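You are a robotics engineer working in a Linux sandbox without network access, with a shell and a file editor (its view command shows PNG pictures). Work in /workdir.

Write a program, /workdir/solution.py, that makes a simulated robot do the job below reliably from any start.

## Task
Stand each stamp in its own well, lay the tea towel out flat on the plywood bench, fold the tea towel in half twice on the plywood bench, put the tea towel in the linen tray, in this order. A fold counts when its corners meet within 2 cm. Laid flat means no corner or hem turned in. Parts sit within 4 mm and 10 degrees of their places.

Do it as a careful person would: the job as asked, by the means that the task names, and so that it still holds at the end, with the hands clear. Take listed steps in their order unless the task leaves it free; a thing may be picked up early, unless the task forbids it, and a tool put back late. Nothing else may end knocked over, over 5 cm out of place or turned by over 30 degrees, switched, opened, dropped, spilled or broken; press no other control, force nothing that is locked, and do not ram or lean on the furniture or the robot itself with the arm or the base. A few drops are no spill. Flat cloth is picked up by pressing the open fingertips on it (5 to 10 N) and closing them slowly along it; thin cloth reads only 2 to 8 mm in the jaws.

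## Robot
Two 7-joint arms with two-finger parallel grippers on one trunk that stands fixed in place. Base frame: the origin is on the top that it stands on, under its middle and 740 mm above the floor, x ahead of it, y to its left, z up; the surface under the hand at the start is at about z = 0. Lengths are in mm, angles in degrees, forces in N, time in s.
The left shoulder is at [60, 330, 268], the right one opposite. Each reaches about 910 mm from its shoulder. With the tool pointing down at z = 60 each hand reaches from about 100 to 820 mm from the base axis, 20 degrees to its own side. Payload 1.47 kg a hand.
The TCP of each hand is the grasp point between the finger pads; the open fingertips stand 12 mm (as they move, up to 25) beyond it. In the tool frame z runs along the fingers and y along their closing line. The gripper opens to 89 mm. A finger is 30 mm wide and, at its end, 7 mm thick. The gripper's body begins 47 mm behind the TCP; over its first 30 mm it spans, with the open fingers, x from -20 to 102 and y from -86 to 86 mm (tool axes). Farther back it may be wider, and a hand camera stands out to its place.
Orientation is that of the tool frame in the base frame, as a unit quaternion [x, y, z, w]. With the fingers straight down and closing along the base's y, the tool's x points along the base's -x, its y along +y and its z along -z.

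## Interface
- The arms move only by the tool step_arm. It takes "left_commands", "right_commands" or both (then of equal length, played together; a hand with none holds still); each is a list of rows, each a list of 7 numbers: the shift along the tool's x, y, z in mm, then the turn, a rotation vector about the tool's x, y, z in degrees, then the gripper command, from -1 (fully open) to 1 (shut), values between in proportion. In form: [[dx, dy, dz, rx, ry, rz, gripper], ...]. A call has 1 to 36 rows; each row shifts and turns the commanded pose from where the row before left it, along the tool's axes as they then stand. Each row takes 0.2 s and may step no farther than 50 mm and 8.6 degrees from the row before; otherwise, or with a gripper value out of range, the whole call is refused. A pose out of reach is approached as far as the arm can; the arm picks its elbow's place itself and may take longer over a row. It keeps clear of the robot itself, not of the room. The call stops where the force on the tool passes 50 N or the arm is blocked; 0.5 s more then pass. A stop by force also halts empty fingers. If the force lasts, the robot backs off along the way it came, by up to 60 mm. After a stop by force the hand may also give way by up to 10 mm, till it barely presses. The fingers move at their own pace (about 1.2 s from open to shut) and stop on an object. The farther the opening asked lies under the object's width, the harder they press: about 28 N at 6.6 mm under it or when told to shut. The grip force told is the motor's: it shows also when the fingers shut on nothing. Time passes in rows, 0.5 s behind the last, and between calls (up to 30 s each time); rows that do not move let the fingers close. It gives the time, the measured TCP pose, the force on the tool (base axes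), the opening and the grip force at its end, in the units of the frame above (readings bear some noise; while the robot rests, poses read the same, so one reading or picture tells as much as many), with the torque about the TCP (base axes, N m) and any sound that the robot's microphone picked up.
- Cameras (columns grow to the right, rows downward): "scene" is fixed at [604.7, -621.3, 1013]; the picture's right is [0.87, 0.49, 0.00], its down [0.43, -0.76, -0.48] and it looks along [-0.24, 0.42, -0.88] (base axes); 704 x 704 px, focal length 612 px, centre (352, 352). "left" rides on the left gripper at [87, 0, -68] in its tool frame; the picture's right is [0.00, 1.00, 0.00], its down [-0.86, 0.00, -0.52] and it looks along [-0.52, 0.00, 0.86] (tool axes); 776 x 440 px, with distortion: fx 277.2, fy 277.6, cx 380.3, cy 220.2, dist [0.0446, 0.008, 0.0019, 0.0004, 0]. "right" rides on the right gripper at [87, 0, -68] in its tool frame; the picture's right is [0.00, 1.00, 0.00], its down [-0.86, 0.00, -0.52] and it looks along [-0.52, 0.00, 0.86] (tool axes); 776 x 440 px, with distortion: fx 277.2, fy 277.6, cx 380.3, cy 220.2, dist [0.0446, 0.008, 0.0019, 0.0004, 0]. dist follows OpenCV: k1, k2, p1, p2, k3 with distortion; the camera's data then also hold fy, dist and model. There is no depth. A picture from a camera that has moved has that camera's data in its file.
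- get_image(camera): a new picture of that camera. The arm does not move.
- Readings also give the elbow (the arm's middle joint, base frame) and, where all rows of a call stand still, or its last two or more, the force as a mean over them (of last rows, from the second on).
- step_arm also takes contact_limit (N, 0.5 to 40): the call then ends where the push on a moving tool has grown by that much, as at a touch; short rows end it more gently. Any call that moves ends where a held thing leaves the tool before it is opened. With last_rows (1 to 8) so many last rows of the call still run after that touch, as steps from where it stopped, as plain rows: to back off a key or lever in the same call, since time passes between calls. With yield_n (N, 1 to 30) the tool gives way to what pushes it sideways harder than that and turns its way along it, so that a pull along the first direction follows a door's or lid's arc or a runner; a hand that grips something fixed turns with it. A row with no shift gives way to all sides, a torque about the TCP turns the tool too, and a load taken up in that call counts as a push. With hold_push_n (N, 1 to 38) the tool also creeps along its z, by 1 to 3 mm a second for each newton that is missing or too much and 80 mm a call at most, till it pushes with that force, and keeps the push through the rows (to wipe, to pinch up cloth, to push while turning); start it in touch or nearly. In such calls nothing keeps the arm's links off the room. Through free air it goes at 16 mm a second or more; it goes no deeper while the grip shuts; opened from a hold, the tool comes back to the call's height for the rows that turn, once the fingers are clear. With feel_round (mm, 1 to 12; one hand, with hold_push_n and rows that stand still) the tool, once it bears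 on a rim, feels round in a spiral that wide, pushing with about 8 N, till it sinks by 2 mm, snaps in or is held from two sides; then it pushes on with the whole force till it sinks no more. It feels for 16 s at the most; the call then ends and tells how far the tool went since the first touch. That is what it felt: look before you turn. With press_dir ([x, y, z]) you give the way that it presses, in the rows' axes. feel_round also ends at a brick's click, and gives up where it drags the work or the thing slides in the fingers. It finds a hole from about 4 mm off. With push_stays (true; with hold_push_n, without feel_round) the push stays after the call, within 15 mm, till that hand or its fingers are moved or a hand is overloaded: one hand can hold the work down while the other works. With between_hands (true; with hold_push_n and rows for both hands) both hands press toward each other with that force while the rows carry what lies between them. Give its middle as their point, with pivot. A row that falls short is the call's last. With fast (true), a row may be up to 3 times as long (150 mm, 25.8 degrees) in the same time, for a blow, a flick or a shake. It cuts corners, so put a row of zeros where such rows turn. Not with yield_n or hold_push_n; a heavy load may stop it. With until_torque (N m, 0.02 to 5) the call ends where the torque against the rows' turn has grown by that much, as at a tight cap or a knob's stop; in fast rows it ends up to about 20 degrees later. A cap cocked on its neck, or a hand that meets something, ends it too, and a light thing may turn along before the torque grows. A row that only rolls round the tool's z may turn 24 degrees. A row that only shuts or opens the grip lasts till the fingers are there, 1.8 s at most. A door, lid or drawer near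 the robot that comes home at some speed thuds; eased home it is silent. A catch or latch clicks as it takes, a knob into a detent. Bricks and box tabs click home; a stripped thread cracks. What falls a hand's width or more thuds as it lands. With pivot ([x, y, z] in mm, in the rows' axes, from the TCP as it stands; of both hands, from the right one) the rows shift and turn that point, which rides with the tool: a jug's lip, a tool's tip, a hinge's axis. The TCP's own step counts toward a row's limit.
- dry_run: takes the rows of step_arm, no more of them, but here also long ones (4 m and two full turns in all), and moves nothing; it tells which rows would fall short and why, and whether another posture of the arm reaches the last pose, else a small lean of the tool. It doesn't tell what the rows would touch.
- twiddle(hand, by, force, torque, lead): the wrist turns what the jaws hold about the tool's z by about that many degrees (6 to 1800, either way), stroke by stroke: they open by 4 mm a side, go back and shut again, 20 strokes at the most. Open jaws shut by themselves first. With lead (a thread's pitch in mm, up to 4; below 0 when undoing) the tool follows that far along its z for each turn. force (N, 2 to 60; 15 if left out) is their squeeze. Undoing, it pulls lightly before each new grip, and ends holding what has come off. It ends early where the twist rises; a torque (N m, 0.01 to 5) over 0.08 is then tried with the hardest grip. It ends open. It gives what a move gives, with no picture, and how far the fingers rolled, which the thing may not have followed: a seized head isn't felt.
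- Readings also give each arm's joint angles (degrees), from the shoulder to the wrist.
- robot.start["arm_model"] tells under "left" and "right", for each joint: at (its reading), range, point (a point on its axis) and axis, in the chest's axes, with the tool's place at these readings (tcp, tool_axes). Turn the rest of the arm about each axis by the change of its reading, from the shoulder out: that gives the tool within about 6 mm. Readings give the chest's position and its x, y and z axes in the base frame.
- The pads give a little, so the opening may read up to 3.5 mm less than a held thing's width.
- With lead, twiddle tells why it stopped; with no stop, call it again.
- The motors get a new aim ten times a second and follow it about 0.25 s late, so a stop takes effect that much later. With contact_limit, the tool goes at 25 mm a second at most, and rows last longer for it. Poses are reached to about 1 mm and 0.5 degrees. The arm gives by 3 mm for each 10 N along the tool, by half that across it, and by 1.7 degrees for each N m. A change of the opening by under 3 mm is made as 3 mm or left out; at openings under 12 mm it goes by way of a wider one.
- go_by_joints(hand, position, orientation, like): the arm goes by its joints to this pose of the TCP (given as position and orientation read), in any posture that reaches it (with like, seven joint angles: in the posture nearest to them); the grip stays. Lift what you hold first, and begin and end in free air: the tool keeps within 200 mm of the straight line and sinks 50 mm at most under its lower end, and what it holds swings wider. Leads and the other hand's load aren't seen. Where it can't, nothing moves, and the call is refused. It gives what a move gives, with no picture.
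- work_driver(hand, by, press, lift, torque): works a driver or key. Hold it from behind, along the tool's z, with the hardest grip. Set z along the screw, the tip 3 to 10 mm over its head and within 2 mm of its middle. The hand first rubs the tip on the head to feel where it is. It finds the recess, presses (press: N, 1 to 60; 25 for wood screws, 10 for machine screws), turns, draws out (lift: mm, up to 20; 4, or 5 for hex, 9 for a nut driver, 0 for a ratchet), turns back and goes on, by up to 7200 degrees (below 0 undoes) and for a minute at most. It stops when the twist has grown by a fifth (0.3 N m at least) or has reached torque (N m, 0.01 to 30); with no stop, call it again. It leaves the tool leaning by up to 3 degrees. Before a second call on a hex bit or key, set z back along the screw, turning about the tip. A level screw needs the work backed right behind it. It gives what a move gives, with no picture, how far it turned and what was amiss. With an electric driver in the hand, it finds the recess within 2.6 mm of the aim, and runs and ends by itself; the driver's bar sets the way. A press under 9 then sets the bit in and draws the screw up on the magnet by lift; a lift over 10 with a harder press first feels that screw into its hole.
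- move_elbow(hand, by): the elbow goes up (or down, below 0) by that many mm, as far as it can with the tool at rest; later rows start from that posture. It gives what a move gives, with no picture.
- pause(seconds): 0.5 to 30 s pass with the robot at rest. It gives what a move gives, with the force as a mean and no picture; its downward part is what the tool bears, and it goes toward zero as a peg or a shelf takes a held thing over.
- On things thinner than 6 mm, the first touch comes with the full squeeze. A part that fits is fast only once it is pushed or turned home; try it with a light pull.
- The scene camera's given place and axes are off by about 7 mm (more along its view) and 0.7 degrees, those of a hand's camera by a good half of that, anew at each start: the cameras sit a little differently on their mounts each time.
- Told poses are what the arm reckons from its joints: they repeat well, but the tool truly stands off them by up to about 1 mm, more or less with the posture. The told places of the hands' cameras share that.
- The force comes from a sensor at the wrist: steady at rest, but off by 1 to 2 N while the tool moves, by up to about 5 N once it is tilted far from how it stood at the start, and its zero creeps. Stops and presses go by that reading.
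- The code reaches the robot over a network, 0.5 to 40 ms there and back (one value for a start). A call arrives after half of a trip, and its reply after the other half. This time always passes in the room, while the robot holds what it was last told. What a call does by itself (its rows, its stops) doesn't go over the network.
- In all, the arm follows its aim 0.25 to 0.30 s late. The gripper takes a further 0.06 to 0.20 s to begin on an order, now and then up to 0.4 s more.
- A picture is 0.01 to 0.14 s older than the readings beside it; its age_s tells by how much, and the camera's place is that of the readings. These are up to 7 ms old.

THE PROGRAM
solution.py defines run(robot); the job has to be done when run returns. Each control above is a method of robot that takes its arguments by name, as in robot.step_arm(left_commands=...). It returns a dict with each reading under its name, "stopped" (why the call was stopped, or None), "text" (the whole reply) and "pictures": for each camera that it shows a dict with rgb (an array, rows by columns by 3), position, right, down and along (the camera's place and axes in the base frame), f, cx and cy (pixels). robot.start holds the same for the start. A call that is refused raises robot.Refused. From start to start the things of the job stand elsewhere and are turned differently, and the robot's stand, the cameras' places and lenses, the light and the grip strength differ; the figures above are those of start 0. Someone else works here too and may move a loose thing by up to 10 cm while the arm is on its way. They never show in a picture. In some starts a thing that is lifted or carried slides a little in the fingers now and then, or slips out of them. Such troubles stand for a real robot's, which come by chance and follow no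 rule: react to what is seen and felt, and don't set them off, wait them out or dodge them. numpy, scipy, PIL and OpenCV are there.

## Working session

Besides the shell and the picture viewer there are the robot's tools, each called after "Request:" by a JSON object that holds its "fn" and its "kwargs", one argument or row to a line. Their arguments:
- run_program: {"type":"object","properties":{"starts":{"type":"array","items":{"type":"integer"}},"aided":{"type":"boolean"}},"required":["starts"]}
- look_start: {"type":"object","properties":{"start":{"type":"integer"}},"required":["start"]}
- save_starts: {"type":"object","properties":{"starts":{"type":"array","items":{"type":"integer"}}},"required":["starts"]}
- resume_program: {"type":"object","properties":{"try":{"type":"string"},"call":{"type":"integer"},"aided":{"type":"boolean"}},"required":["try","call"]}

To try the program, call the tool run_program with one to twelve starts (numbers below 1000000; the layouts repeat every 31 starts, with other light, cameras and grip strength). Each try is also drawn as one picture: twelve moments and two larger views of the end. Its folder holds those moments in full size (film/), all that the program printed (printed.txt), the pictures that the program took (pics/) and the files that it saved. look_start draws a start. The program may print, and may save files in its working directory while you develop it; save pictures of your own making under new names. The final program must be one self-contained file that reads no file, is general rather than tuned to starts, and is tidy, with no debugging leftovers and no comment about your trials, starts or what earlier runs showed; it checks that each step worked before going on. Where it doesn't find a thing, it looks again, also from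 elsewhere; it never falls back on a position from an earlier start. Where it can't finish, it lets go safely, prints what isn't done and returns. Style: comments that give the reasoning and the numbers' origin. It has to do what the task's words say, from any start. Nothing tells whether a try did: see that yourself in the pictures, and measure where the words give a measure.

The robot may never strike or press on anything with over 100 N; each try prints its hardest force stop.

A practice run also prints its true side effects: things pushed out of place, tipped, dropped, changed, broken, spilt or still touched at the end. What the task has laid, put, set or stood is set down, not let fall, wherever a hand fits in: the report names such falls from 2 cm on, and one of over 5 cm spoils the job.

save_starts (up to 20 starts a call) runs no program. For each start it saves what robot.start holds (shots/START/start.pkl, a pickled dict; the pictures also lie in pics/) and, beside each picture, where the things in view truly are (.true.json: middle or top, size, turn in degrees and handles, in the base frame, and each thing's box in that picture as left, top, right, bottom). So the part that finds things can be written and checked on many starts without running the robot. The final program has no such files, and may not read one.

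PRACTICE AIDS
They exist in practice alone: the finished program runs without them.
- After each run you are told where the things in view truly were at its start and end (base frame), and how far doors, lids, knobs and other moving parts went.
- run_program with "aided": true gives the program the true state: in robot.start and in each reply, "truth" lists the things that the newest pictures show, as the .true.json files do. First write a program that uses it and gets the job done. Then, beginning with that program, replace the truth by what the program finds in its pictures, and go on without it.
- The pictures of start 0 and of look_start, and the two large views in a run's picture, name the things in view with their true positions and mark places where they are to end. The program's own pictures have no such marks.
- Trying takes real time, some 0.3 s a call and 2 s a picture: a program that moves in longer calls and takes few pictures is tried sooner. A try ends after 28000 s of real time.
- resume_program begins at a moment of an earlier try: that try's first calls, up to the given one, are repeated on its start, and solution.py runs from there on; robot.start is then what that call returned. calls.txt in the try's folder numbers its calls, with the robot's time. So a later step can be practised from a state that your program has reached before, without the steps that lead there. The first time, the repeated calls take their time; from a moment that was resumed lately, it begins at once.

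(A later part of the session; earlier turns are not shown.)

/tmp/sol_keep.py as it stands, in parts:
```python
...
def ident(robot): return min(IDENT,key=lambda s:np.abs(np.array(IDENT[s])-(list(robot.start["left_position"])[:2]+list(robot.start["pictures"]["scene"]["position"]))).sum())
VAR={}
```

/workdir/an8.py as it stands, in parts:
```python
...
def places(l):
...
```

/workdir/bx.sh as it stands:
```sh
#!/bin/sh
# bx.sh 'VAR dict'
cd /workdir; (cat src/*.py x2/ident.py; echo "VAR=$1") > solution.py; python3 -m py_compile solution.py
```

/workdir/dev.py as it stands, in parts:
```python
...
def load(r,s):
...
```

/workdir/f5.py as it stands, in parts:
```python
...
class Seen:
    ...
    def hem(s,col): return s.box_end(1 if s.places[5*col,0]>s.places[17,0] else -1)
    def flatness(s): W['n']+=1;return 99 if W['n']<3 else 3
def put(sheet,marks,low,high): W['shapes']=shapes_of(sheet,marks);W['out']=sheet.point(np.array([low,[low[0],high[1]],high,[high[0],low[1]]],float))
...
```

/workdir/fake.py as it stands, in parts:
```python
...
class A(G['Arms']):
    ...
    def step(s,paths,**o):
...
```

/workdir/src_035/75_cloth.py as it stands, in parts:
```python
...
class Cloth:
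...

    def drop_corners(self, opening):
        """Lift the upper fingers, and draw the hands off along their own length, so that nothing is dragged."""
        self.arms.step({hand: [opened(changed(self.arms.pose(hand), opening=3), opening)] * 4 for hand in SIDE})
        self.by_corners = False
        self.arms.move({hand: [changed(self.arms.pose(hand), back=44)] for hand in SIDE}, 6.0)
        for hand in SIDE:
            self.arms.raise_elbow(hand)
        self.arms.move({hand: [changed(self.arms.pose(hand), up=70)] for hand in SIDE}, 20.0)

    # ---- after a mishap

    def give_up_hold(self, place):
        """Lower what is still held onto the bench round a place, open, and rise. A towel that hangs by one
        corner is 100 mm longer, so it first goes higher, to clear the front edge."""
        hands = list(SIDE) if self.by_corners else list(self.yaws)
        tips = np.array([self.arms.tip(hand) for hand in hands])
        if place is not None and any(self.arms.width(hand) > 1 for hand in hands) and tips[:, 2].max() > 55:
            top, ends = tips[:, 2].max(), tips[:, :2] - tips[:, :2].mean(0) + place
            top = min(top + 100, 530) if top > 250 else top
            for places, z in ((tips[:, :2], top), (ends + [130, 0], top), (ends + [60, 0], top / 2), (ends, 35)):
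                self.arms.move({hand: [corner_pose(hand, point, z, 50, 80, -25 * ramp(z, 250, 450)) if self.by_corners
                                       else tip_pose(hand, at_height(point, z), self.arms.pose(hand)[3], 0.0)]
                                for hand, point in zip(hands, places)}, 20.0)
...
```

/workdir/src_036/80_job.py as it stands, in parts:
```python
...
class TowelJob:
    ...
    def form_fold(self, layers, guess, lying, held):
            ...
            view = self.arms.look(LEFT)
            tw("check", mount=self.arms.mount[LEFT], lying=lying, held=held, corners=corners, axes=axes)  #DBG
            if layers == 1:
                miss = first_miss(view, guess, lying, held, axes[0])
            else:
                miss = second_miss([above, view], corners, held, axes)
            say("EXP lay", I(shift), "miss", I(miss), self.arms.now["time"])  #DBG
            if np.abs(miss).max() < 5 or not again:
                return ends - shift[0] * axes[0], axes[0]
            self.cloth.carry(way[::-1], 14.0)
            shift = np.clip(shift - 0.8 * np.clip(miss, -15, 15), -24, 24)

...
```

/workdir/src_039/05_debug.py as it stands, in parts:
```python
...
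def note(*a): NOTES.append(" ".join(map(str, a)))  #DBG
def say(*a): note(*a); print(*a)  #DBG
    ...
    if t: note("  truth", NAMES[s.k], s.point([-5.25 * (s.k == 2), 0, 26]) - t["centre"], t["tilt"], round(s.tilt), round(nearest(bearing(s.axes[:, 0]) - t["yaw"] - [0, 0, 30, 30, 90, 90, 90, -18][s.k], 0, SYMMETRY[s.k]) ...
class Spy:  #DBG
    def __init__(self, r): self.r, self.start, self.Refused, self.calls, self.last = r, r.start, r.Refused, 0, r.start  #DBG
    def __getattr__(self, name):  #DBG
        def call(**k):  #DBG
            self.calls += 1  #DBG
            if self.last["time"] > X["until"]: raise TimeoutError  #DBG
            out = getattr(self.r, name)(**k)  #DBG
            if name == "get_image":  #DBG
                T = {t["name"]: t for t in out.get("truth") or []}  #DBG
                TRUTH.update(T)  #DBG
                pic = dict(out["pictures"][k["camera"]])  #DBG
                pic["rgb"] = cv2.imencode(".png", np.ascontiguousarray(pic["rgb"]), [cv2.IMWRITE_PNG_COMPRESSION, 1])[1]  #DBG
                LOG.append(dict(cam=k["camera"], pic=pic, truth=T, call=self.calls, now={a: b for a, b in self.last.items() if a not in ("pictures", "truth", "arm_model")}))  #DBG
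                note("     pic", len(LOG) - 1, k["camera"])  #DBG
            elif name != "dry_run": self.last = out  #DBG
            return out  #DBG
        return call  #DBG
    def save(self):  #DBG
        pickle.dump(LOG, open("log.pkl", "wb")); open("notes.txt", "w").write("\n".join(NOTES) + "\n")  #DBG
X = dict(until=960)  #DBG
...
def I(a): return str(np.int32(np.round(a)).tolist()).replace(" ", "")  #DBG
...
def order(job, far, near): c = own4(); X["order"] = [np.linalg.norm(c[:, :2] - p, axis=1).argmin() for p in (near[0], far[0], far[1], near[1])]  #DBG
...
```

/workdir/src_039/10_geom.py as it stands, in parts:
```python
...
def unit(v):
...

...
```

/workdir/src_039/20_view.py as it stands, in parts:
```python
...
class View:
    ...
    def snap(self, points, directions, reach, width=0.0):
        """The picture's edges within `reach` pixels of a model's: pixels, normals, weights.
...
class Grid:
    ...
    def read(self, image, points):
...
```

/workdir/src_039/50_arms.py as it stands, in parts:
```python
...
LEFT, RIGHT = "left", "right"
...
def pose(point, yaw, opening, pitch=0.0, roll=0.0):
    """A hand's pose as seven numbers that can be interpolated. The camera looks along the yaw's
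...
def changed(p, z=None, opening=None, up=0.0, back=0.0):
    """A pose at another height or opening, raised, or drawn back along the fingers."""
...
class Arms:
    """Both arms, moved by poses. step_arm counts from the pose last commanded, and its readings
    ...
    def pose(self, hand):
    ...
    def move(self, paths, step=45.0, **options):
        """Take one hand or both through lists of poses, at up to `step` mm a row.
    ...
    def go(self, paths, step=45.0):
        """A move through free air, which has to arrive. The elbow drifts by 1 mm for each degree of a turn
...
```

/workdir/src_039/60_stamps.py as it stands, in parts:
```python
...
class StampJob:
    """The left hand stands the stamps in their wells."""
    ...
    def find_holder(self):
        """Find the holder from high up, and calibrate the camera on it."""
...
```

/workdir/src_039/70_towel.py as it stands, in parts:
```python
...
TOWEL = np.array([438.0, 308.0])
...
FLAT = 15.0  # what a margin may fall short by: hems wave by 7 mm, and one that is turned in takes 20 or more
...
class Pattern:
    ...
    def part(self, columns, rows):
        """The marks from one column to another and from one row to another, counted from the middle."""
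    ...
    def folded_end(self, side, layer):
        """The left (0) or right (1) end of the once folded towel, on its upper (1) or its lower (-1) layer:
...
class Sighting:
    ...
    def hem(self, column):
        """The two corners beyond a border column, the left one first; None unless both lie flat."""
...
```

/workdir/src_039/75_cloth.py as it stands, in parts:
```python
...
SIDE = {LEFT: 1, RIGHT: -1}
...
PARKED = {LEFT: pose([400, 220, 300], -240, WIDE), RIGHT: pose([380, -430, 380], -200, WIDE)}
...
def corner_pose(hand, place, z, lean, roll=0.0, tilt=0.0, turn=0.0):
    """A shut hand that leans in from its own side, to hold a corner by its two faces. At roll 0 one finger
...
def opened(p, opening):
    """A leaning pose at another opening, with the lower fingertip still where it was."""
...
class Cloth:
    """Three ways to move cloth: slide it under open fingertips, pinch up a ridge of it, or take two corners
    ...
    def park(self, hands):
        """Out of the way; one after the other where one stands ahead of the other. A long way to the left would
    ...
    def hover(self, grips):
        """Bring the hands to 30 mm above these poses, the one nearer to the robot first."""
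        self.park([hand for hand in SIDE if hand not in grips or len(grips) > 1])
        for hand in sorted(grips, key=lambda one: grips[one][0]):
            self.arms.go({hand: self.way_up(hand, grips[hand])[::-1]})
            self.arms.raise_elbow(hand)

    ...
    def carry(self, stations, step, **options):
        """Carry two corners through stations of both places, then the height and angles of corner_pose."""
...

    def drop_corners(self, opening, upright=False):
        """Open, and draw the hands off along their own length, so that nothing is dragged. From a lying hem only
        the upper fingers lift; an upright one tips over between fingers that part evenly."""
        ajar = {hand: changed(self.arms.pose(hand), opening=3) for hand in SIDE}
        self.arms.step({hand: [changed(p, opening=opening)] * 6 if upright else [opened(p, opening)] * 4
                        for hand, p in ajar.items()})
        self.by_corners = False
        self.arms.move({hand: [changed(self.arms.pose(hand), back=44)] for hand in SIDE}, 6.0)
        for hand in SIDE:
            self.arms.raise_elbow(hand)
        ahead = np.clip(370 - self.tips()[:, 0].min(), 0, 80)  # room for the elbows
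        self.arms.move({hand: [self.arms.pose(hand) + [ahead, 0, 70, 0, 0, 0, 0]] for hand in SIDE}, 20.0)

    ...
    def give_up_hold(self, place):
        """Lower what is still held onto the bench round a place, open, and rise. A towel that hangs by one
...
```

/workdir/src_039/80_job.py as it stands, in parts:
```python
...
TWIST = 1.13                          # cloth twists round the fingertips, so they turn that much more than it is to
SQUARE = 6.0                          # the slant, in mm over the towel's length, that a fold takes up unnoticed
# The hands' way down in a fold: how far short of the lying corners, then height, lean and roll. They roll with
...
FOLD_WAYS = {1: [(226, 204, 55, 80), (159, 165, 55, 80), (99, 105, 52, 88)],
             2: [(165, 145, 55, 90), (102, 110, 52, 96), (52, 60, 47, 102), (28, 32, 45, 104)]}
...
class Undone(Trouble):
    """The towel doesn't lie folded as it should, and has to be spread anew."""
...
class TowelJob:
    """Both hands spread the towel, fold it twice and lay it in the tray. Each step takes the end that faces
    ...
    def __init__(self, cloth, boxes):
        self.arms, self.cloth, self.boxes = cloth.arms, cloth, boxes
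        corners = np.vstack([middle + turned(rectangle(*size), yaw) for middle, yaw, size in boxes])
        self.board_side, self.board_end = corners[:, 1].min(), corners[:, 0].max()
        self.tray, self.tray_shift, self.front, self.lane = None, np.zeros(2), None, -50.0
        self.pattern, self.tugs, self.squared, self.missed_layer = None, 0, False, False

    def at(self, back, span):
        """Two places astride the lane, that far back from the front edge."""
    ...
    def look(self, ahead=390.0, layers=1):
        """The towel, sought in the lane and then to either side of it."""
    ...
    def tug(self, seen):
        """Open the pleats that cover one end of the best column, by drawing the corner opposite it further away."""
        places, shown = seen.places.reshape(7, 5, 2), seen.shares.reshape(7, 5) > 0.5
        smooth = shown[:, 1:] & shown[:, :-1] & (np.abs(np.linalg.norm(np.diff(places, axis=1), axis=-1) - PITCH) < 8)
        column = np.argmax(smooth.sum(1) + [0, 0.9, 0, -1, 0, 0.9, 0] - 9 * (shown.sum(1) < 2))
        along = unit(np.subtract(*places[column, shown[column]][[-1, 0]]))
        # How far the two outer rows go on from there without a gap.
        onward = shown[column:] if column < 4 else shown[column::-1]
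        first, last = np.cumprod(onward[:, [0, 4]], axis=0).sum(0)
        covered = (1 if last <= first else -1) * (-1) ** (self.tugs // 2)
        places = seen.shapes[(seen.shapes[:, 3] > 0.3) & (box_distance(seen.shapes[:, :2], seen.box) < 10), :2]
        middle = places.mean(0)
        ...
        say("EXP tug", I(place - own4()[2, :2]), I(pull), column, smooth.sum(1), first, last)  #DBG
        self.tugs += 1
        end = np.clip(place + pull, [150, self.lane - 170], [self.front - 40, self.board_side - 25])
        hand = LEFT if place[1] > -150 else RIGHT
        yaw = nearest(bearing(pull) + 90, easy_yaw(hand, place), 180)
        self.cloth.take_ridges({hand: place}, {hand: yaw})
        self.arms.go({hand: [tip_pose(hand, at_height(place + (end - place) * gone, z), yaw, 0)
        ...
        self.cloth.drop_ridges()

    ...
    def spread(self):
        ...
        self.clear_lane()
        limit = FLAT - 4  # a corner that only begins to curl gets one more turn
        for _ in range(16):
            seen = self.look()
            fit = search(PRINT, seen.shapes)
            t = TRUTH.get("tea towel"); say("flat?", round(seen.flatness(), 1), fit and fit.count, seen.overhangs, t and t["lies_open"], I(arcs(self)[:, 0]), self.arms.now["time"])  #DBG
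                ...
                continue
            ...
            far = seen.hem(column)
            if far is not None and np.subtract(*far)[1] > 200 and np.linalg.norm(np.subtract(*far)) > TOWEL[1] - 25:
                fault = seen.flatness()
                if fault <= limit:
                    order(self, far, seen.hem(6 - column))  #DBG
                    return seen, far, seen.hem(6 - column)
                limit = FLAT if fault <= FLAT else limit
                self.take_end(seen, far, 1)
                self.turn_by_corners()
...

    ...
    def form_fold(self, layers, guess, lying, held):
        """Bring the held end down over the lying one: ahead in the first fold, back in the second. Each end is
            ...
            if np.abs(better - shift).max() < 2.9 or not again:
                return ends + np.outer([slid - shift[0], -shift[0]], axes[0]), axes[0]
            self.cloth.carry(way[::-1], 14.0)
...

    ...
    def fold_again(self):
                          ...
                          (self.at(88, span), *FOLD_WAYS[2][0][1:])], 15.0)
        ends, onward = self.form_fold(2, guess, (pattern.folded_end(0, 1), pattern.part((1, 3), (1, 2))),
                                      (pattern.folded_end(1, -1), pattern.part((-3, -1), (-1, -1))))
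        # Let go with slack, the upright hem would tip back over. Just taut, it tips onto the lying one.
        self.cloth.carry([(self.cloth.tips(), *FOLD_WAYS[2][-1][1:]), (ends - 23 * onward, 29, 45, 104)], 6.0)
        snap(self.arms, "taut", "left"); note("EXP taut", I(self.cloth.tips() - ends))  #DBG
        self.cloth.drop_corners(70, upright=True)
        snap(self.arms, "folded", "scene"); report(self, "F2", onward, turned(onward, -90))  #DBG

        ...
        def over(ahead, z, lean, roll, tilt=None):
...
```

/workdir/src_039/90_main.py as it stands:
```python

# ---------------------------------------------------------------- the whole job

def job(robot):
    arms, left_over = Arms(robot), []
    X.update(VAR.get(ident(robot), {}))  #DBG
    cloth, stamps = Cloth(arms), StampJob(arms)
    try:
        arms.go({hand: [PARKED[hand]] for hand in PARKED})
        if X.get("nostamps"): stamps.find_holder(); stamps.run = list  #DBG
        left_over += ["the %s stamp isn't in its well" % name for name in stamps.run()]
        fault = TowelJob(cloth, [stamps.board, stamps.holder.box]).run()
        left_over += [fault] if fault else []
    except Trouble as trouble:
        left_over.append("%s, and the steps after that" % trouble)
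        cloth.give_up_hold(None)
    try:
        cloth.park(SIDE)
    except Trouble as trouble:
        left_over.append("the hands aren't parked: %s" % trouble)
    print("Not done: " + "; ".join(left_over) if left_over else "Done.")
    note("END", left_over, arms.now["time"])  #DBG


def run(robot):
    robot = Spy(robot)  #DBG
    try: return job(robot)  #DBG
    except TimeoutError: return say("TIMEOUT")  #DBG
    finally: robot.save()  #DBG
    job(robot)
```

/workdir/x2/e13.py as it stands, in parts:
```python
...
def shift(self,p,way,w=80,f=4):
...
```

```bash
cd /workdir && python3 - <<'E'
import re
def sub(f,a,b,n=1):
    s=open(f).read(); assert s.count(a)>=1,(f,a); open(f,'w').write(s.replace(a,b) if n==0 else s.replace(a,b,n))
J,C='src/80_job.py','src/75_cloth.py'
sub(J,'''        ends, onward = self.form_fold(2, guess, (pattern.folded_end(0, 1), pattern.part((1, 3), (1, 2))),
                                      (pattern.folded_end(1, -1), pattern.part((-3, -1), (-1, -1))))
        # Let go with slack, the upright hem would tip back over. Just taut, it tips onto the lying one.
        self.cloth.carry([(self.cloth.tips(), *FOLD_WAYS[2][-1][1:]), (ends - 23 * onward, 29, 45, 104)], 6.0)
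        snap(self.arms, "taut", "left"); note("EXP taut", I(self.cloth.tips() - ends))  #DBG
        self.cloth.drop_corners(70, upright=True)
''','''        _, onward = self.form_fold(2, guess, (pattern.folded_end(0, 1), pattern.part((1, 3), (1, 2))),
                                   (pattern.folded_end(1, -1), pattern.part((-3, -1), (-1, -1))))
        self.cloth.tip_over(onward, *FOLD_WAYS[2][-1][1:])
''')
sub(J,'return ends + np.outer([slid - shift[0], -shift[0]], axes[0]), axes[0]','return ends - shift[0] * axes[0], axes[0]')
sub(C,'''    def drop_corners(self, opening, upright=False):
        """Open, and draw the hands off along their own length, so that nothing is dragged. From a lying hem only
        the upper fingers lift; an upright one tips over between fingers that part evenly."""
        ajar = {hand: changed(self.arms.pose(hand), opening=3) for hand in SIDE}
        self.arms.step({hand: [changed(p, opening=opening)] * 6 if upright else [opened(p, opening)] * 4
                        for hand, p in ajar.items()})
        self.by_corners = False
''','''    def drop_corners(self, opening):
        """Let go of a lying hem. Only the upper fingers lift."""
        self.arms.step({hand: [opened(changed(self.arms.pose(hand), opening=3), opening)] * 4 for hand in SIDE})
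        self.draw_off()

    def tip_over(self, onward, z, lean, roll):
        """Let go of an upright hem, which could fall either way. Its 40 mm flap is to fall onward, so the fingers
        behind it stay while the others part from it, and then sweep it over, a little further in."""
        tips = self.tips()
        inward = unit(tips[::-1] - tips)
        stations = [(tips + ahead * onward + within * inward, z + up, lean, roll - eased, opening)
                    for ahead, within, up, eased, opening in ((5, 0, 1, 0, 14), (11, 2, 2, 1, 27), (17, 4, 3, 2, 38), (19, 6, 3, 3, 38),
                                                              (36, 6, 1, 6, 38), (46, 6, -4, 7, 38), (52, 6, -7, 8, 38))]
        ended = self.arms.move({hand: [changed(corner_pose(hand, places[i], *angles), opening=opening)
                                       for places, *angles, opening in stations] for i, hand in enumerate(SIDE)}, 7.5)
        snap(self.arms, "taut", "left"); note("EXP swept", ended)  #DBG
        self.draw_off()

    def draw_off(self):
        """The open hands leave along their own length, so that nothing is dragged."""
        self.by_corners = False
''')
sub(C,'''        ended = self.arms.move({hand: [changed(corner_pose(hand, places[i], *angles), opening=opening)
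                                       for places, *angles, opening in stations] for i, hand in enumerate(SIDE)}, 7.5)
        snap(self.arms, "taut", "left"); note("EXP swept", ended)  #DBG''','''        self.arms.move({hand: [changed(corner_pose(hand, places[i], *angles), opening=opening)
                               for places, *angles, opening in stations] for i, hand in enumerate(SIDE)}, 7.5)
        snap(self.arms, "taut", "left")  #DBG''')
sub(C,'''        for hand in sorted(grips, key=lambda one: grips[one][0]):
            self.arms.go({hand: self.way_up''','''        if LEFT not in grips and grips[RIGHT][1] > PARKED[LEFT][1] - 200:  # side by side, two hands need 200 mm
            self.arms.go({LEFT: [pose([400, grips[RIGHT][1] + 240, 300], *PARKED[LEFT][[3, 6]])]})
        for hand in sorted(grips, key=lambda one: grips[one][0]):
            self.arms.go({hand: self.way_up''')
sub(J,'''        along = unit(np.subtract(*places[column, shown[column]][[-1, 0]]))
''','''        self.tugs += 1
        if shown[column].sum() < 2:
            raise Undone("too little of the tea towel's print shows")
        along = unit(np.subtract(*places[column, shown[column]][[-1, 0]]))
''')
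sub(J,'(-1) ** (self.tugs // 2)','(-1) ** ((self.tugs - 1) // 2)')
sub(J,'''  #DBG
        self.tugs += 1
        end =''','''  #DBG
        end =''')
sub(J,'''        limit = FLAT - 4  # a corner that only begins to curl gets one more turn
        for _ in range(16):
            seen = self.look()
''','''        limit = FLAT - 6  # a corner that only begins to curl gets another turn or two
        for _ in range(16):
            seen = self.look()
''')
sub(J,'limit = FLAT if fault <= FLAT else limit','limit = min(limit + 3 * (fault <= FLAT), FLAT)')
E
grep -n "short" runs/039_start58/notes.txt | head -1 | cut -c1-60; sed -n 378,386p runs/039_start58/notes.txt | cut -c1-260; sed -n 1,60p fake.py; grep -n "def search" -A32 src/70_towel.py
```

```text
383:     short time: 540.1 left_position: [400.4, 219.7, 299
     t 533.5 #253 l[505.5, 74.6, 339.8, -270.0, 15.9, 0.1] w87.9 F[-0.5, 0.2, 0.1] E[112, 307, 559] 
     pic 51 left
  TRUTH F2 (0.27, 21.0, [[315, 136, 4], [326, 130, 1], [329, 139, 10], [325, 141, 9]])
     t 536.6 #255 l[400.0, 220.0, 299.8, -240.0, 0.0, -0.1] w87.9 F[0.0, 0.1, 0.4] E[-10, 344, 557] 
     t 540.1 #256 r[447.6, 80.6, 210.1, -155.7, -0.1, 0.3] w79.5 F[-0.4, 0.1, 0.0] E[223, -275, 510] 
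     short time: 540.1 left_position: [400.4, 219.7, 299.1] left_orientation: [0.866, -0.501, 0.002, -0.001] left_force: [0.0, 0.3, 0.4] left_torque: [-0.05, 0.02, 0.01] left_gripper_width: 87.9 left_gripper_for
     t 541.1 #257 r[448.0, 81.6, 209.2, -155.2, -0.1, -0.2] w79.5 F[-0.2, 0.5, 0.3] E[222, -277, 510] 
TROUBLE 2 the right arm fell short 541.1
     pic 52 scene
# fake.py: run the experiment's later phases against a kinematic dummy, to catch plain errors
import sys,types,numpy as np
src=open('/workdir/solution.py').read();G={};exec(compile(src,'solution.py','exec'),G)
from dev import load,truth
from ik import Arm
globals().update({k:v for k,v in G.items() if k[0]!='_' and k!='load'})
class A(G['Arms']):
    def __init__(s):
        s.poses={h:PARKED[h].copy() for h in PARKED};s.mount={h:np.zeros(6) for h in PARKED};s.now={'stopped':None,'time':0};s.rowsn=0
        s.robot=types.SimpleNamespace(get_image=lambda camera:LOG.append({}));s.k={h:Arm(h) for h in PARKED}
        for h in PARKED:
            t,R=s.k[h].fk(s.k[h].q)[:2];p0=pose_of(t,R,easy_yaw(h,t)+s.k[h].q[6]*SIDE[h],89)
            for u in np.linspace(0,1,40): p=p0+(PARKED[h]-p0)*u;s.k[h].go(p[:3],tool_axes(p))
    def width(s,h): return 4.0
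    def step(s,paths,**o):
        bad={}
        for h,p in paths.items():
            for q in p:
                e=s.k[h].go(q[:3],tool_axes(q));el=s.k[h].elbow
                if h==LEFT and el[1]>385: print('   WALL',X.get('name'),np.int32(q[:6]).tolist(),np.int32(el).tolist()) if '-w' in sys.argv else 0
                if e[0]>2 or e[1]>1.5 or el[0]<-100: bad[h]=(np.int32(changed(q,back=-TIP)[:6]).tolist(),np.int32(e).tolist(),np.int32(s.k[h].q).tolist(),np.int32(el).tolist())
            s.poses[h]=np.array(p[-1]);s.rowsn+=len(p)/len(paths)+2.5/len(paths)
        if '-v' in sys.argv: print(X.get('name'),*[(h[0],np.int32(s.tip(h)).tolist(),np.int32(s.poses[h][3:]).tolist(),np.int32(s.k[h].q).tolist(),np.int32(s.k[h].elbow).tolist()) for h in paths])
        if bad: print('   BAD',X.get('name'),bad)
    def raise_elbow(s,h):
        here=s.pose(h);reach=(here[:3]-WRIST*tool_axes(here)[:,2])[:2]-SHOULDER[h];s.k[h].go(here[:3],tool_axes(here))
        e=s.k[h].elbow[:2]-SHOULDER[h];a=turned(e,-bearing(reach))[1]
        if abs(a)>50 or h==LEFT and min(a,e[1])>18: s.k[h].raise_elbow();s.rowsn+=5
    def wound(s,h): return abs(s.k[h].q[2])>55
    def unwind(s,h,aim):
        easy,sign=easy_yaw(h,aim),SIDE[h];s.k[h].q=np.array([-sign*(easy+180),-10,0,120,0,70,sign*(aim[3]-easy)],float);s.k[h].go(aim[:3],tool_axes(aim),40);s.poses[h]=changed(aim,opening=s.poses[h][6])
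        if '-v' in sys.argv: print('UNWOUND',h,np.int32(s.k[h].q))
141:def search(marks, shapes, faces=(1, -1)):
142-    """The best fit of the marks anywhere, tried from every two neighbours; None under four shapes."""
143-    shapes = shapes[shapes[:, 3] > 0.6]
144-    shape, mark = np.nonzero(shapes[:, 2, None] == marks[:, 2])
145-    places, own = shapes[shape, :2], marks[mark, :2]
146-    apart, along = (np.linalg.norm(p[:, None] - p, axis=-1) for p in (places, own))
147-    sheets = [sheet_through(own[two], places[two], face) for face in faces
148-              for two in np.argwhere(np.triu((np.abs(apart - along) < 7) & (along > 45) & (along < 90)))]
149-    best = max(sheets, key=lambda sheet: sum(len(pairs_of(sheet, marks, shapes, reach)[0]) for reach in (8, 16)),
150-               default=None)
151-    fit = best and Fit(best, marks, shapes)
152-    return fit if fit and fit.count > 3 else None
153-
154-
155-def overshoot(end, corners, shapes):
156-    """By how much the two corners of an end (corners, marks) will come down beside these places, going by a row
157-    of its shapes; None if that doesn't show."""
158-    sheet = sheet_through(end[0], corners, 1)
159-    own, places = pairs_of(sheet, end[1], shapes, 45)
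160-    if len(own) < 2:
161-        return None
162-    line = end[0][0] - end[0][1]
163-    share = (own - end[0][1]) @ line / (line @ line)
164-    steady = 0.03 if len(own) > 3 else 1.0  # a short row tells little of a slope
165-    rows = np.vstack([np.column_stack([share, 1 - share]), [steady, -steady]])
166-    return np.linalg.lstsq(rows, np.vstack([places - sheet.point(own), [0, 0]]), rcond=None)[0]
167-
168-
169-def hem_slide(views, corners, outward):
170-    """How far a hem has slid outward at its first corner from one view to the next. On rays across it, the wood's
171-    warm tint begins where the cloth ends. It mostly swings, so the slide is followed into the corner."""
172-    along = np.arange(20, 130, 10)
173-    spots = corners[0] + np.outer(along, unit(corners[1] - corners[0]))
```

```bash
cd /workdir && python3 - <<'E'
def sub(f,a,b,n=1):
    s=open(f).read(); assert s.count(a)>=1,(f,a); open(f,'w').write(s.replace(a,b,n))
J='src/80_job.py'
open('src/90_main.py','w').write('''

# ---------------------------------------------------------------- the whole job

def run(robot):
    arms, left_over = Arms(robot), []
    X.update(VAR.get(ident(robot), {}))  #DBG
    cloth, stamps = Cloth(arms), StampJob(arms)
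    try:
        arms.go({hand: [PARKED[hand]] for hand in PARKED})
        if X.get("nostamps"): stamps.find_holder(); stamps.run = list  #DBG
        left_over += ["the %s stamp isn't in its well" % name for name in stamps.run()]
        fault = TowelJob(cloth, [stamps.board, stamps.holder.box]).run()
        left_over += [fault] if fault else []
    except Exception as fault:  # whatever it was, the hands must not be left holding anything
        import traceback; say("CRASH", traceback.format_exc())  #DBG
        left_over.append("the job broke off before the tea towel was in the tray (%s)" % fault)
        cloth.give_up_hold(None)
    try:
        cloth.park(SIDE)
    except Trouble as trouble:
        left_over.append("the hands aren't parked (%s)" % trouble)
    print("Not done: " + "; ".join(left_over) if left_over else "Done.")
    note("END", left_over, arms.now["time"])  #DBG
job = run  #DBG
def run(robot):  #DBG
    robot = Spy(robot)  #DBG
    try: return job(robot)  #DBG
    except Until: return say("TIMEOUT")  #DBG
    finally: robot.save()  #DBG
''')
sub('src/05_debug.py','raise TimeoutError','raise Until')
sub('src/05_debug.py','class Spy:  #DBG','class Until(BaseException): pass  #DBG\nclass Spy:  #DBG')
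sub(J,'''        self.pattern, self.tugs, self.squared, self.missed_layer = None, 0, False, False
''','''        self.pattern, self.tugs, self.squared, self.missed_layer = None, 0, False, False
        self.last_try = self.arms.now["time"] + PATIENCE
''')
sub(J,'''SQUARE = 6.0 ''','''PATIENCE = 540.0                      # seconds for spreading, twice what a crumpled towel takes
SQUARE = 6.0 ''')
sub(J,'''        for _ in range(16):
            seen = self.look()
''','''        for _ in range(16):
            seen, late = self.look(), self.arms.now["time"] > self.last_try
''')
sub(J,'''            if far is not None and np.subtract(*far)[1] > 200 and np.linalg.norm(np.subtract(*far)) > TOWEL[1] - 25:
                fault = seen.flatness()
                if fault <= limit:
                    order(self, far, seen.hem(6 - column))  #DBG
                    return seen, far, seen.hem(6 - column)
                limit = min(limit + 3 * (fault <= FLAT), FLAT)
''','''            open_end = far is not None and np.subtract(*far)[1] > 200 and np.linalg.norm(np.subtract(*far)) > TOWEL[1] - 25
            if open_end and seen.flatness() <= (FLAT if late else limit):
                order(self, far, seen.hem(6 - column))  #DBG
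                return seen, far, seen.hem(6 - column)
            if late:
                break
            if open_end:
                limit = min(limit + 3 * (seen.flatness() <= FLAT), FLAT)
''')
E
sed -i "s/def flatness(s): W\['n'\]+=1;return 99 if W\['n'\]<3 else 3/def flatness(s): W['n']+=1;return 99 if W['n']<9 else 3/" f5.py
./bx.sh "{}"; (timeout 200 python3 f5.py 27,8,6,18,3 > /tmp/a.txt 2>&1 &  timeout 200 python3 f5.py 12,17,0,22,10 > /tmp/b.txt 2>&1; wait); cut -c1-260 /tmp/a.txt /tmp/b.txt
```

```text
start 27
    None lane 32 shift [0,0] rows 2385.5 elbow x min -51 y max 436 wall 710.0
start 8
    None lane -65 shift [0,0] rows 2522.5 elbow x min -42 y max 427 wall 610.0
start 6
   low elbow low left [-99,286,516] [291,114,204,-258,38,11,39]
   low elbow slide1 right [-80,266,523] [243,-183,54,-180,-4,0,50]
   low elbow low left [-99,285,516] [291,114,204,-258,38,11,39]
   low elbow slide1 right [-80,266,523] [243,-183,54,-180,-4,0,50]
   low elbow held left [-93,271,516] [222,86,184,-233,38,43,0]
   low elbow tray right [-77,374,529] [335,-414,310,-90,16,0,89]
    None lane -65 shift [0,0] rows 2522.5 elbow x min -99 y max 445 wall 610.0
start 18
   low elbow start right [-84,399,520] [315,-422,390,-90,16,0,89]
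   low elbow low left [-100,293,517] [291,140,204,-258,38,11,39]
   BAD slide1 {'right': ([241, -157, 91, -179, -6, 0], [0, 0], [-4, -41, 45, 161, 36, 62, 10], [-102, -279, 512])}
   low elbow slide1 right [-80,279,526] [241,-157,53,-180,0,0,50]
   BAD low {'left': ([289, 124, 185, -258, 38, 11], [0, 0], [-9, -43, 19, 161, 56, 73, -101], [-100, 285, 514])}
   low elbow low left [-100,285,515] [291,140,204,-258,38,11,39]
   BAD slide1 {'right': ([241, -157, 91, -179, -6, 0], [0, 0], [-4, -41, 45, 161, 36, 62, 10], [-101, -280, 512])}
   low elbow slide1 right [-79,279,526] [241,-157,53,-180,0,0,50]
   low elbow held left [-89,310,525] [222,111,184,-233,38,43,0]
   low elbow slide4 right [-85,452,497] [315,-422,390,-90,16,0,89]
   low elbow slide4 right [-73,351,533] [315,-422,390,-90,16,0,89]
   low elbow tray right [-70,411,523] [349,-422,310,-90,16,0,89]
   low elbow tray right [-73,352,533] [315,-422,390,-90,16,0,89]
    None lane -39 shift [0,0] rows 2562.0 elbow x min -100 y max 452 wall 710.0
start 3
    None lane -115 shift [0,14] rows 2444.5 elbow x min -54 y max 469 wall 560.0
start 12
   low elbow start right [-82,399,520] [301,-471,390,-90,16,0,89]
   low elbow low left [-99,286,516] [291,114,204,-258,38,11,39]
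   low elbow slide1 right [-80,265,523] [243,-183,54,-180,-4,0,50]
   low elbow low left [-99,285,516] [291,114,204,-258,38,11,39]
   low elbow slide1 right [-80,266,523] [243,-183,54,-180,-4,0,50]
   low elbow held left [-93,271,516] [222,86,184,-233,38,43,0]
   low elbow slide4 right [-89,454,494] [301,-471,390,-90,16,0,89]
    None lane -65 shift [0,0] rows 2575.0 elbow x min -99 y max 454 wall 610.0
start 17
    None lane -115 shift [0,0] rows 2560.0 elbow x min -39 y max 446 wall 560.0
start 0
   BAD slide1 {'right': ([234, -169, 60, -179, -6, 0], [0, 0], [-6, -41, 51, 166, 42, 57, 6], [-103, -269, 509])}
   low elbow slide1 right [-91,269,517] [235,-170,53,-180,-3,0,50]
   low elbow slide1 right [-73,288,531] [235,-170,53,-180,-3,0,50]
    None lane -50 shift [0,0] rows 2330.5 elbow x min -90 y max 427 wall 660.0
start 22
    None lane -37 shift [0,0] rows 2332.5 elbow x min -47 y max 416 wall 710.0
start 10
    None lane -115 shift [0,0] rows 2536.5 elbow x min -54 y max 452 wall 560.0
```

```bash
cd /workdir && python3 - <<'E'
import json,glob,numpy as np
G={};exec(open('solution.py').read(),G)
for s in range(31):
    T=json.load(open(glob.glob(f'shots/{s}/**/*scene*.true.json',recursive=True)[0]));T=T if isinstance(T,list) else T.get('things',T)
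    d={t['name']:t for t in T};st=[t['centre'][:2] for n,t in d.items() if n.endswith('stamp')];tr=d['linen tray'];b=d['stamp board']['centre']
    m=np.array((tr.get('top') or tr['centre'])[:2]);least=(m+G['turned'](G['rectangle'](*G['TRAY_SIZE']),G['nearest'](tr['yaw']+90,0,180)))[:,1].max()+205
    lane=min(max(least,-50),b[1]-G['BOARD_SIZE'][1]/2-195);y=min(p[1] for p in st)
    print(s,'lane',int(lane),'room',int(y-lane),'F',b[0]+199,'OK' if y-lane>188 else '')
E
```

```text
0 lane -50 room 211 F 605.0 OK
1 lane 3 room 201 F 655.0 OK
2 lane -15 room 160 F 605.0 
3 lane -115 room 175 F 605.0 
4 lane -65 room 210 F 655.0 OK
5 lane -50 room 259 F 605.0 OK
6 lane -65 room 139 F 555.0 
7 lane -115 room 172 F 655.0 
8 lane -65 room 129 F 655.0 
9 lane -65 room 135 F 655.0 
10 lane -115 room 166 F 605.0 
11 lane -65 room 127 F 655.0 
12 lane -65 room 160 F 555.0 
13 lane -65 room 178 F 655.0 
14 lane -15 room 160 F 655.0 
15 lane -65 room 148 F 655.0 
16 lane -65 room 173 F 655.0 
17 lane -115 room 159 F 655.0 
18 lane -39 room 238 F 555.0 OK
19 lane -42 room 171 F 605.0 
20 lane -65 room 174 F 655.0 
21 lane -65 room 172 F 655.0 
22 lane -37 room 237 F 655.0 OK
23 lane -115 room 166 F 605.0 
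24 lane -65 room 137 F 655.0 
25 lane -115 room 165 F 605.0 
26 lane -50 room 201 F 605.0 OK
27 lane 32 room 136 F 655.0 
28 lane -65 room 160 F 605.0 
29 lane -15 room 140 F 605.0 
30 lane -50 room 165 F 655.0 
```

```bash
cd /workdir && ./bx.sh "{}" && echo 'X.update(nostamps=1, until=620)' >> solution.py && cp -r src src_040
```

```text
(no output)
```

Request:
{"fn": "run_program", "kwargs": {
  "starts": [62,63,94,66,67,80,111,84,115,88,119,98],
  "aided": true
}}

```text
start 62: the program ran to its end; ended at 551 s after 251 calls; force stops 0; side effects: none; picture: runs/040_start62/film.png
truly, at the start (base frame, mm): round stamp middle [555.0, 492.0, 13.0], turned -3.0 degrees; square stamp middle [431.0, 268.0, 35.0], turned 16.0 degrees; triangle stamp middle [526.0, 335.0, 35.0], turned 90.0 degrees; hexagon stamp middle [458.0, 161.0, 26.0], turned 83.0 degrees; oblong stamp middle [484.0, 322.0, 35.0], turned 167.0 degrees; oval stamp middle [491.0, 250.0, 35.0], turned -142.0 degrees; diamond stamp middle [548.0, 260.0, 35.0], turned 2.0 degrees; pentagon stamp middle [474.0, 450.0, 26.0], turned -82.0 degrees; tea towel middle [419.0, -66.0, 10.0], its own corners [[573.0, -75.0, 1.0], [534.0, 15.0, 29.0], [273.0, -15.0, 1.0], [298.0, -122.0, 1.0]], 41% lying open; plywood bench top [186.0, -40.0, 0.0], turned 90.0 degrees; linen tray top [386.0, -426.0, 4.0], turned 111.0 degrees; stamp board middle [406.0, 305.0, 5.0], turned 90.0 degrees; stamp holder middle [336.0, 305.0, 18.0], turned 90.0 degrees
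truly, at the end (base frame, mm): round stamp middle [555.0, 492.0, 13.0], turned -3.0 degrees; square stamp middle [431.0, 268.0, 35.0], turned 16.0 degrees; triangle stamp middle [526.0, 335.0, 35.0], turned 90.0 degrees; hexagon stamp middle [458.0, 161.0, 26.0], turned 83.0 degrees; oblong stamp middle [484.0, 322.0, 35.0], turned 167.0 degrees; oval stamp middle [491.0, 250.0, 35.0], turned -142.0 degrees; diamond stamp middle [548.0, 260.0, 35.0], turned 2.0 degrees; pentagon stamp middle [474.0, 450.0, 26.0], turned -82.0 degrees; tea towel middle [379.0, -415.0, 9.0], its own corners [[448.0, -305.0, 14.0], [455.0, -322.0, 14.0], [442.0, -310.0, 10.0], [441.0, -316.0, 11.0]], 27% lying open; plywood bench top [186.0, -40.0, 0.0], turned 90.0 degrees; linen tray top [386.0, -426.0, 4.0], turned 111.0 degrees; stamp holder middle [336.0, 305.0, 18.0], turned 90.0 degrees; stamp board middle [406.0, 305.0, 5.0], turned 90.0 degrees; linen tray middle [386.0, -426.0, 13.0], turned 111.0 degrees
flat? inf 9 False 0.41 [-33,-72,-333,-308] 58.9
EXP tucked [105,5] [8,31] true [60,5]
flat? inf 25 False 0.72 [-303,-53,-51,-221] 105.6
EXP hang slant 23.3
flat? 62.8 35 True 1.0 [19,-411,-427,8] 182.1
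flat? 5.6 35 False 1.0 [-21,-456,-472,-37] 216.3
EXP slant 22.8 true 22.8 [435,435,304,306] [[-3,-2],[-1,1],[3,-2],[-1,4]] 216.3
EXP slant -1.9 true -1.9 [429,433,310,308] [[-4,-3],[-3,0],[2,-1],[-2,2]] 244.6
EXP hang slant -5.3
EXP apex 10 [[-22,156],[-25,-156]] true [[-2,-2],[0,1]]
   over [-12,1] 5
EXP lay [0,2] better [-11,0] 305.3
EXP apex 10 [[-21,156],[-25,-156]] true [[-3,-2],[0,1]]
   over [-13,-2] 5
EXP lay [-11,0] better [-20,0] 313.1
EXP apex 10 [[-22,156],[-25,-156]] true [[-2,-2],[0,1]]
   over [-23,-14] 5
EXP lay [-20,0] better [-20,0] 320.9
EXP F1 left [-1,-5,6] right [-2,-5,5]
EXP F1seen [329,217] fold [4,-1] true-est [[3,-3],[-1,-1]] [5,-2,6] [5,-2,4]
EXP apex 6 [[-281,102],[-288,-114]] true [[-5,-4],[2,-6]]
   over [[-6,4],[-8,4]] slid -4.3
EXP lay [0,2] better [1,3] 417.5
EXP F2 D [6,3,-2] A [12,17,4] B [-6,12,6] MAX 20
EXP F2seen [226,161] [18, 7, 19, 17, 15, 14] true-est [[5,19],[-2,2],[-9,16],[-12,10]] 6
EXP T D [3,5,-1] A [10,8,3] B [11,-11,3] MAX 18
EXP in tray 6 [-30.2 -35.9 -21.4 -25.9]
Done.

start 63: the program ran to its end; ended at 548 s after 256 calls; force stops 0; side effects: none; picture: runs/040_start63/film.png
truly, at the start (base frame, mm): round stamp middle [518.0, 496.0, 26.0], turned 115.0 degrees; square stamp middle [490.0, 279.0, 35.0], turned 107.0 degrees; triangle stamp middle [576.0, 385.0, 35.0], turned 90.0 degrees; hexagon stamp middle [581.0, 265.0, 35.0], turned 90.0 degrees; oblong stamp middle [505.0, 363.0, 35.0], turned 14.0 degrees; oval stamp middle [557.0, 205.0, 26.0], turned -67.0 degrees; diamond stamp middle [581.0, 325.0, 35.0], turned 90.0 degrees; pentagon stamp middle [483.0, 435.0, 35.0], turned -127.0 degrees; tea towel middle [384.0, 16.0, 12.0], its own corners [[527.0, 66.0, 1.0],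 [458.0, 139.0, 35.0], [224.0, 19.0, 1.0], [292.0, -79.0, 1.0]], 40% lying open; plywood bench top [236.0, 10.0, 0.0], turned 90.0 degrees; linen tray top [459.0, -359.0, 4.0], turned 115.0 degrees; stamp holder middle [386.0, 355.0, 18.0], turned 90.0 degrees; stamp board middle [456.0, 355.0, 5.0], turned 90.0 degrees
truly, at the end (base frame, mm): round stamp middle [518.0, 496.0, 26.0], turned 115.0 degrees; square stamp middle [490.0, 279.0, 35.0], turned 107.0 degrees; triangle stamp middle [576.0, 385.0, 35.0], turned 90.0 degrees; hexagon stamp middle [581.0, 265.0, 35.0], turned 90.0 degrees; oblong stamp middle [505.0, 363.0, 35.0], turned 14.0 degrees; oval stamp middle [557.0, 205.0, 26.0], turned -67.0 degrees; diamond stamp middle [581.0, 325.0, 35.0], turned 90.0 degrees; pentagon stamp middle [483.0, 435.0, 35.0], turned -127.0 degrees; tea towel middle [453.0, -354.0, 11.0], its own corners [[504.0, -236.0, 7.0], [507.0, -246.0, 5.0], [512.0, -244.0, 10.0], [513.0, -245.0, 8.0]], 26% lying open; plywood bench top [236.0, 10.0, 0.0], turned 90.0 degrees; linen tray top [459.0, -359.0, 4.0], turned 115.0 degrees; stamp holder middle [386.0, 355.0, 18.0], turned 90.0 degrees; stamp board middle [456.0, 355.0, 5.0], turned 90.0 degrees; linen tray middle [459.0, -359.0, 13.0], turned 115.0 degrees
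flat? inf 10 False 0.4 [-128,-198,-432,-364] 55.0
EXP tucked [105,6] [8,32] true [64,4]
flat? inf 16 False 0.72 [-286,-50,-80,-214] 108.6
EXP hang slant 29.7
flat? 67.0 35 True 1.0 [26,-412,-426,12] 182.5
flat? 6.0 35 False 1.0 [-16,-456,-470,-32] 216.7
EXP slant 25.6 true 22.9 [440,438,307,306] [[-6,0],[-2,2],[-2,-1],[-1,1]] 216.7
EXP slant -2.9 true -3.5 [433,435,310,307] [[-5,-1],[-2,3],[-1,0],[-1,0]] 244.2
EXP hang slant 9.1
EXP apex 10 [[-26,159],[-11,-150]] true [[-2,0],[-2,0]]
   over [-7,-31] 5
EXP lay [0,2] better [0,5] 304.4
EXP apex 10 [[-28,159],[-9,-150]] true [[-1,0],[-2,0]]
   over [-7,-28] 5
EXP lay [0,5] better [-1,5] 312.1
EXP F1 left [4,10,0] right [2,11,2]
EXP F1seen [331,217] fold [1,3] true-est [[7,1],[-1,-2]] [-9,2,0] [-10,-1,2]
EXP apex 6 [[-291,121],[-279,-98]] true [[4,2],[13,-2]]
   over [[3,6],[3,6]] slid 5.2
EXP lay [0,2] better [-2,0] 411.9
EXP F2 D [-10,-4,-1] A [-8,2,3] B [-5,-1,4] MAX 10
EXP F2seen [227,169] [10, 3, 8, 6, 6, 5] true-est [[-5,12],[-10,3],[-7,7],[-5,4]] 6
EXP T D [-1,-10,-2] A [5,-12,1] B [4,-11,3] MAX 12
EXP in tray 6 [-27.7 -34.  -27.1 -25.1]
Done.

start 94: the program ran to its end; ended at 566 s after 259 calls; force stops 0; side effects: none; picture: runs/040_start94/film.png
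truly, at the start (base frame, mm): round stamp middle [518.0, 496.0, 26.0], turned 115.0 degrees; square stamp middle [490.0, 279.0, 35.0], turned 107.0 degrees; triangle stamp middle [576.0, 385.0, 35.0], turned 90.0 degrees; hexagon stamp middle [581.0, 265.0, 35.0], turned 90.0 degrees; oblong stamp middle [505.0, 363.0, 35.0], turned 14.0 degrees; oval stamp middle [557.0, 205.0, 26.0], turned -67.0 degrees; diamond stamp middle [581.0, 325.0, 35.0], turned 90.0 degrees; pentagon stamp middle [483.0, 435.0, 35.0], turned -127.0 degrees; tea towel middle [384.0, 16.0, 12.0], its own corners [[527.0, 66.0, 1.0], [458.0, 139.0, 35.0], [224.0, 19.0, 1.0], [292.0, -79.0, 1.0]], 40% lying open; plywood bench top [236.0, 10.0, 0.0], turned 90.0 degrees; linen tray top [459.0, -359.0, 4.0], turned 115.0 degrees; stamp holder middle [386.0, 355.0, 18.0], turned 90.0 degrees; stamp board middle [456.0, 355.0, 5.0], turned 90.0 degrees
truly, at the end (base frame, mm): round stamp middle [518.0, 496.0, 26.0], turned 115.0 degrees; square stamp middle [490.0, 279.0, 35.0], turned 107.0 degrees; triangle stamp middle [576.0, 385.0, 35.0], turned 90.0 degrees; hexagon stamp middle [581.0, 265.0, 35.0], turned 90.0 degrees; oblong stamp middle [505.0, 363.0, 35.0], turned 14.0 degrees; oval stamp middle [557.0, 205.0, 26.0], turned -67.0 degrees; diamond stamp middle [581.0, 325.0, 35.0], turned 90.0 degrees; pentagon stamp middle [483.0, 435.0, 35.0], turned -127.0 degrees; tea towel middle [456.0, -345.0, 13.0], its own corners [[522.0, -236.0, 6.0], [524.0, -242.0, 5.0], [520.0, -247.0, 11.0], [520.0, -243.0, 9.0]], 25% lying open; plywood bench top [236.0, 10.0, 0.0], turned 90.0 degrees; linen tray top [459.0, -359.0, 4.0], turned 115.0 degrees; stamp holder middle [386.0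, 355.0, 18.0], turned 90.0 degrees; stamp board middle [456.0, 355.0, 5.0], turned 90.0 degrees; linen tray middle [459.0, -359.0, 13.0], turned 115.0 degrees
flat? inf 10 False 0.4 [-127,-196,-430,-362] 55.3
EXP tucked [105,7] [8,33] true [63,4]
flat? inf 15 False 0.71 [-282,-45,-68,-191] 110.0
EXP met 678.0 stopped in row 8 (right hand): the force on the tool changed by as much as was asked; the commanded pose now lies on the row's line, as far along as the tool got [[ 677.1  152.5]
 [ 677.9 -148.4]] -19.68700587209268
EXP hang slant 27.7
flat? 64.1 35 True 1.0 [25,-412,-425,13] 189.1
flat? 5.1 35 False 1.0 [-15,-456,-469,-31] 225.6
EXP slant 23.5 true 25.2 [441,438,307,306] [[1,1],[0,1],[-1,-1],[-1,0]] 225.6
EXP slant -3.6 true -2.2 [432,435,310,307] [[-1,-1],[-1,2],[1,0],[1,0]] 253.7
EXP hang slant 8.2
EXP apex 10 [[-23,159],[-10,-149]] true [[-1,0],[-1,0]]
   over [-19,-31] 5
EXP lay [0,2] better [5,4] 314.6
EXP apex 10 [[-24,159],[-9,-149]] true [[-1,0],[-1,-1]]
   over [-16,-27] 5
EXP lay [5,4] better [7,4] 322.4
EXP F1 left [4,5,1] right [-1,4,2]
EXP F1seen [327,219] fold [0,2] true-est [[4,1],[1,-2]] [-5,3,1] [-5,-1,2]
EXP apex 6 [[-296,117],[-276,-101]] true [[5,4],[11,-1]]
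   over [[-13,14],[-12,15]] slid 15.0
EXP lay [0,2] better [12,0] 420.7
EXP apex 6 [[-314,113],[-256,-97]] true [[4,4],[13,0]]
   over [[3,12],[4,13]] slid 14.1
EXP lay [12,0] better [14,0] 429.4
EXP F2 D [-9,-5,0] A [-2,-6,4] B [-3,-6,6] MAX 10
EXP F2seen [223,166] [9, 2, 6, 8, 7, 7] true-est [[4,8],[-3,1],[-2,7],[-2,7]] 6
EXP T D [-1,-6,-1] A [-5,-6,3] B [-6,-9,5] MAX 12
EXP in tray 6 [-32.7 -33.3 -27.1 -27.9]
Done.

start 66: the program ran to its end; ended at 612 s after 286 calls; force stops 0; side effects: none; picture: runs/040_start66/film.png
truly, at the start (base frame, mm): round stamp middle [511.0, 290.0, 35.0], turned -172.0 degrees; square stamp middle [475.0, 225.0, 35.0], turned -134.0 degrees; triangle stamp middle [611.0, 285.0, 35.0], turned 0.0 degrees; hexagon stamp middle [581.0, 165.0, 35.0], turned 90.0 degrees; oblong stamp middle [576.0, 424.0, 9.0], turned 109.0 degrees; oval stamp middle [491.0, 145.0, 35.0], turned 1.0 degrees; diamond stamp middle [581.0, 225.0, 35.0], turned 90.0 degrees; pentagon stamp middle [504.0, 429.0, 11.0], turned -5.0 degrees; tea towel middle [433.0, -143.0, 12.0], its own corners [[590.0, -165.0, 1.0], [557.0, -67.0, 30.0], [296.0, -74.0, 1.0], [307.0, -183.0, 1.0]], 41% lying open; plywood bench top [236.0, -90.0, 0.0], turned 90.0 degrees; linen tray top [439.0, -366.0, 4.0], turned 86.0 degrees; stamp holder middle [386.0, 255.0, 18.0], turned 90.0 degrees; stamp board middle [456.0, 255.0, 5.0], turned 90.0 degrees; linen tray middle [439.0, -366.0, 13.0], turned 86.0 degrees
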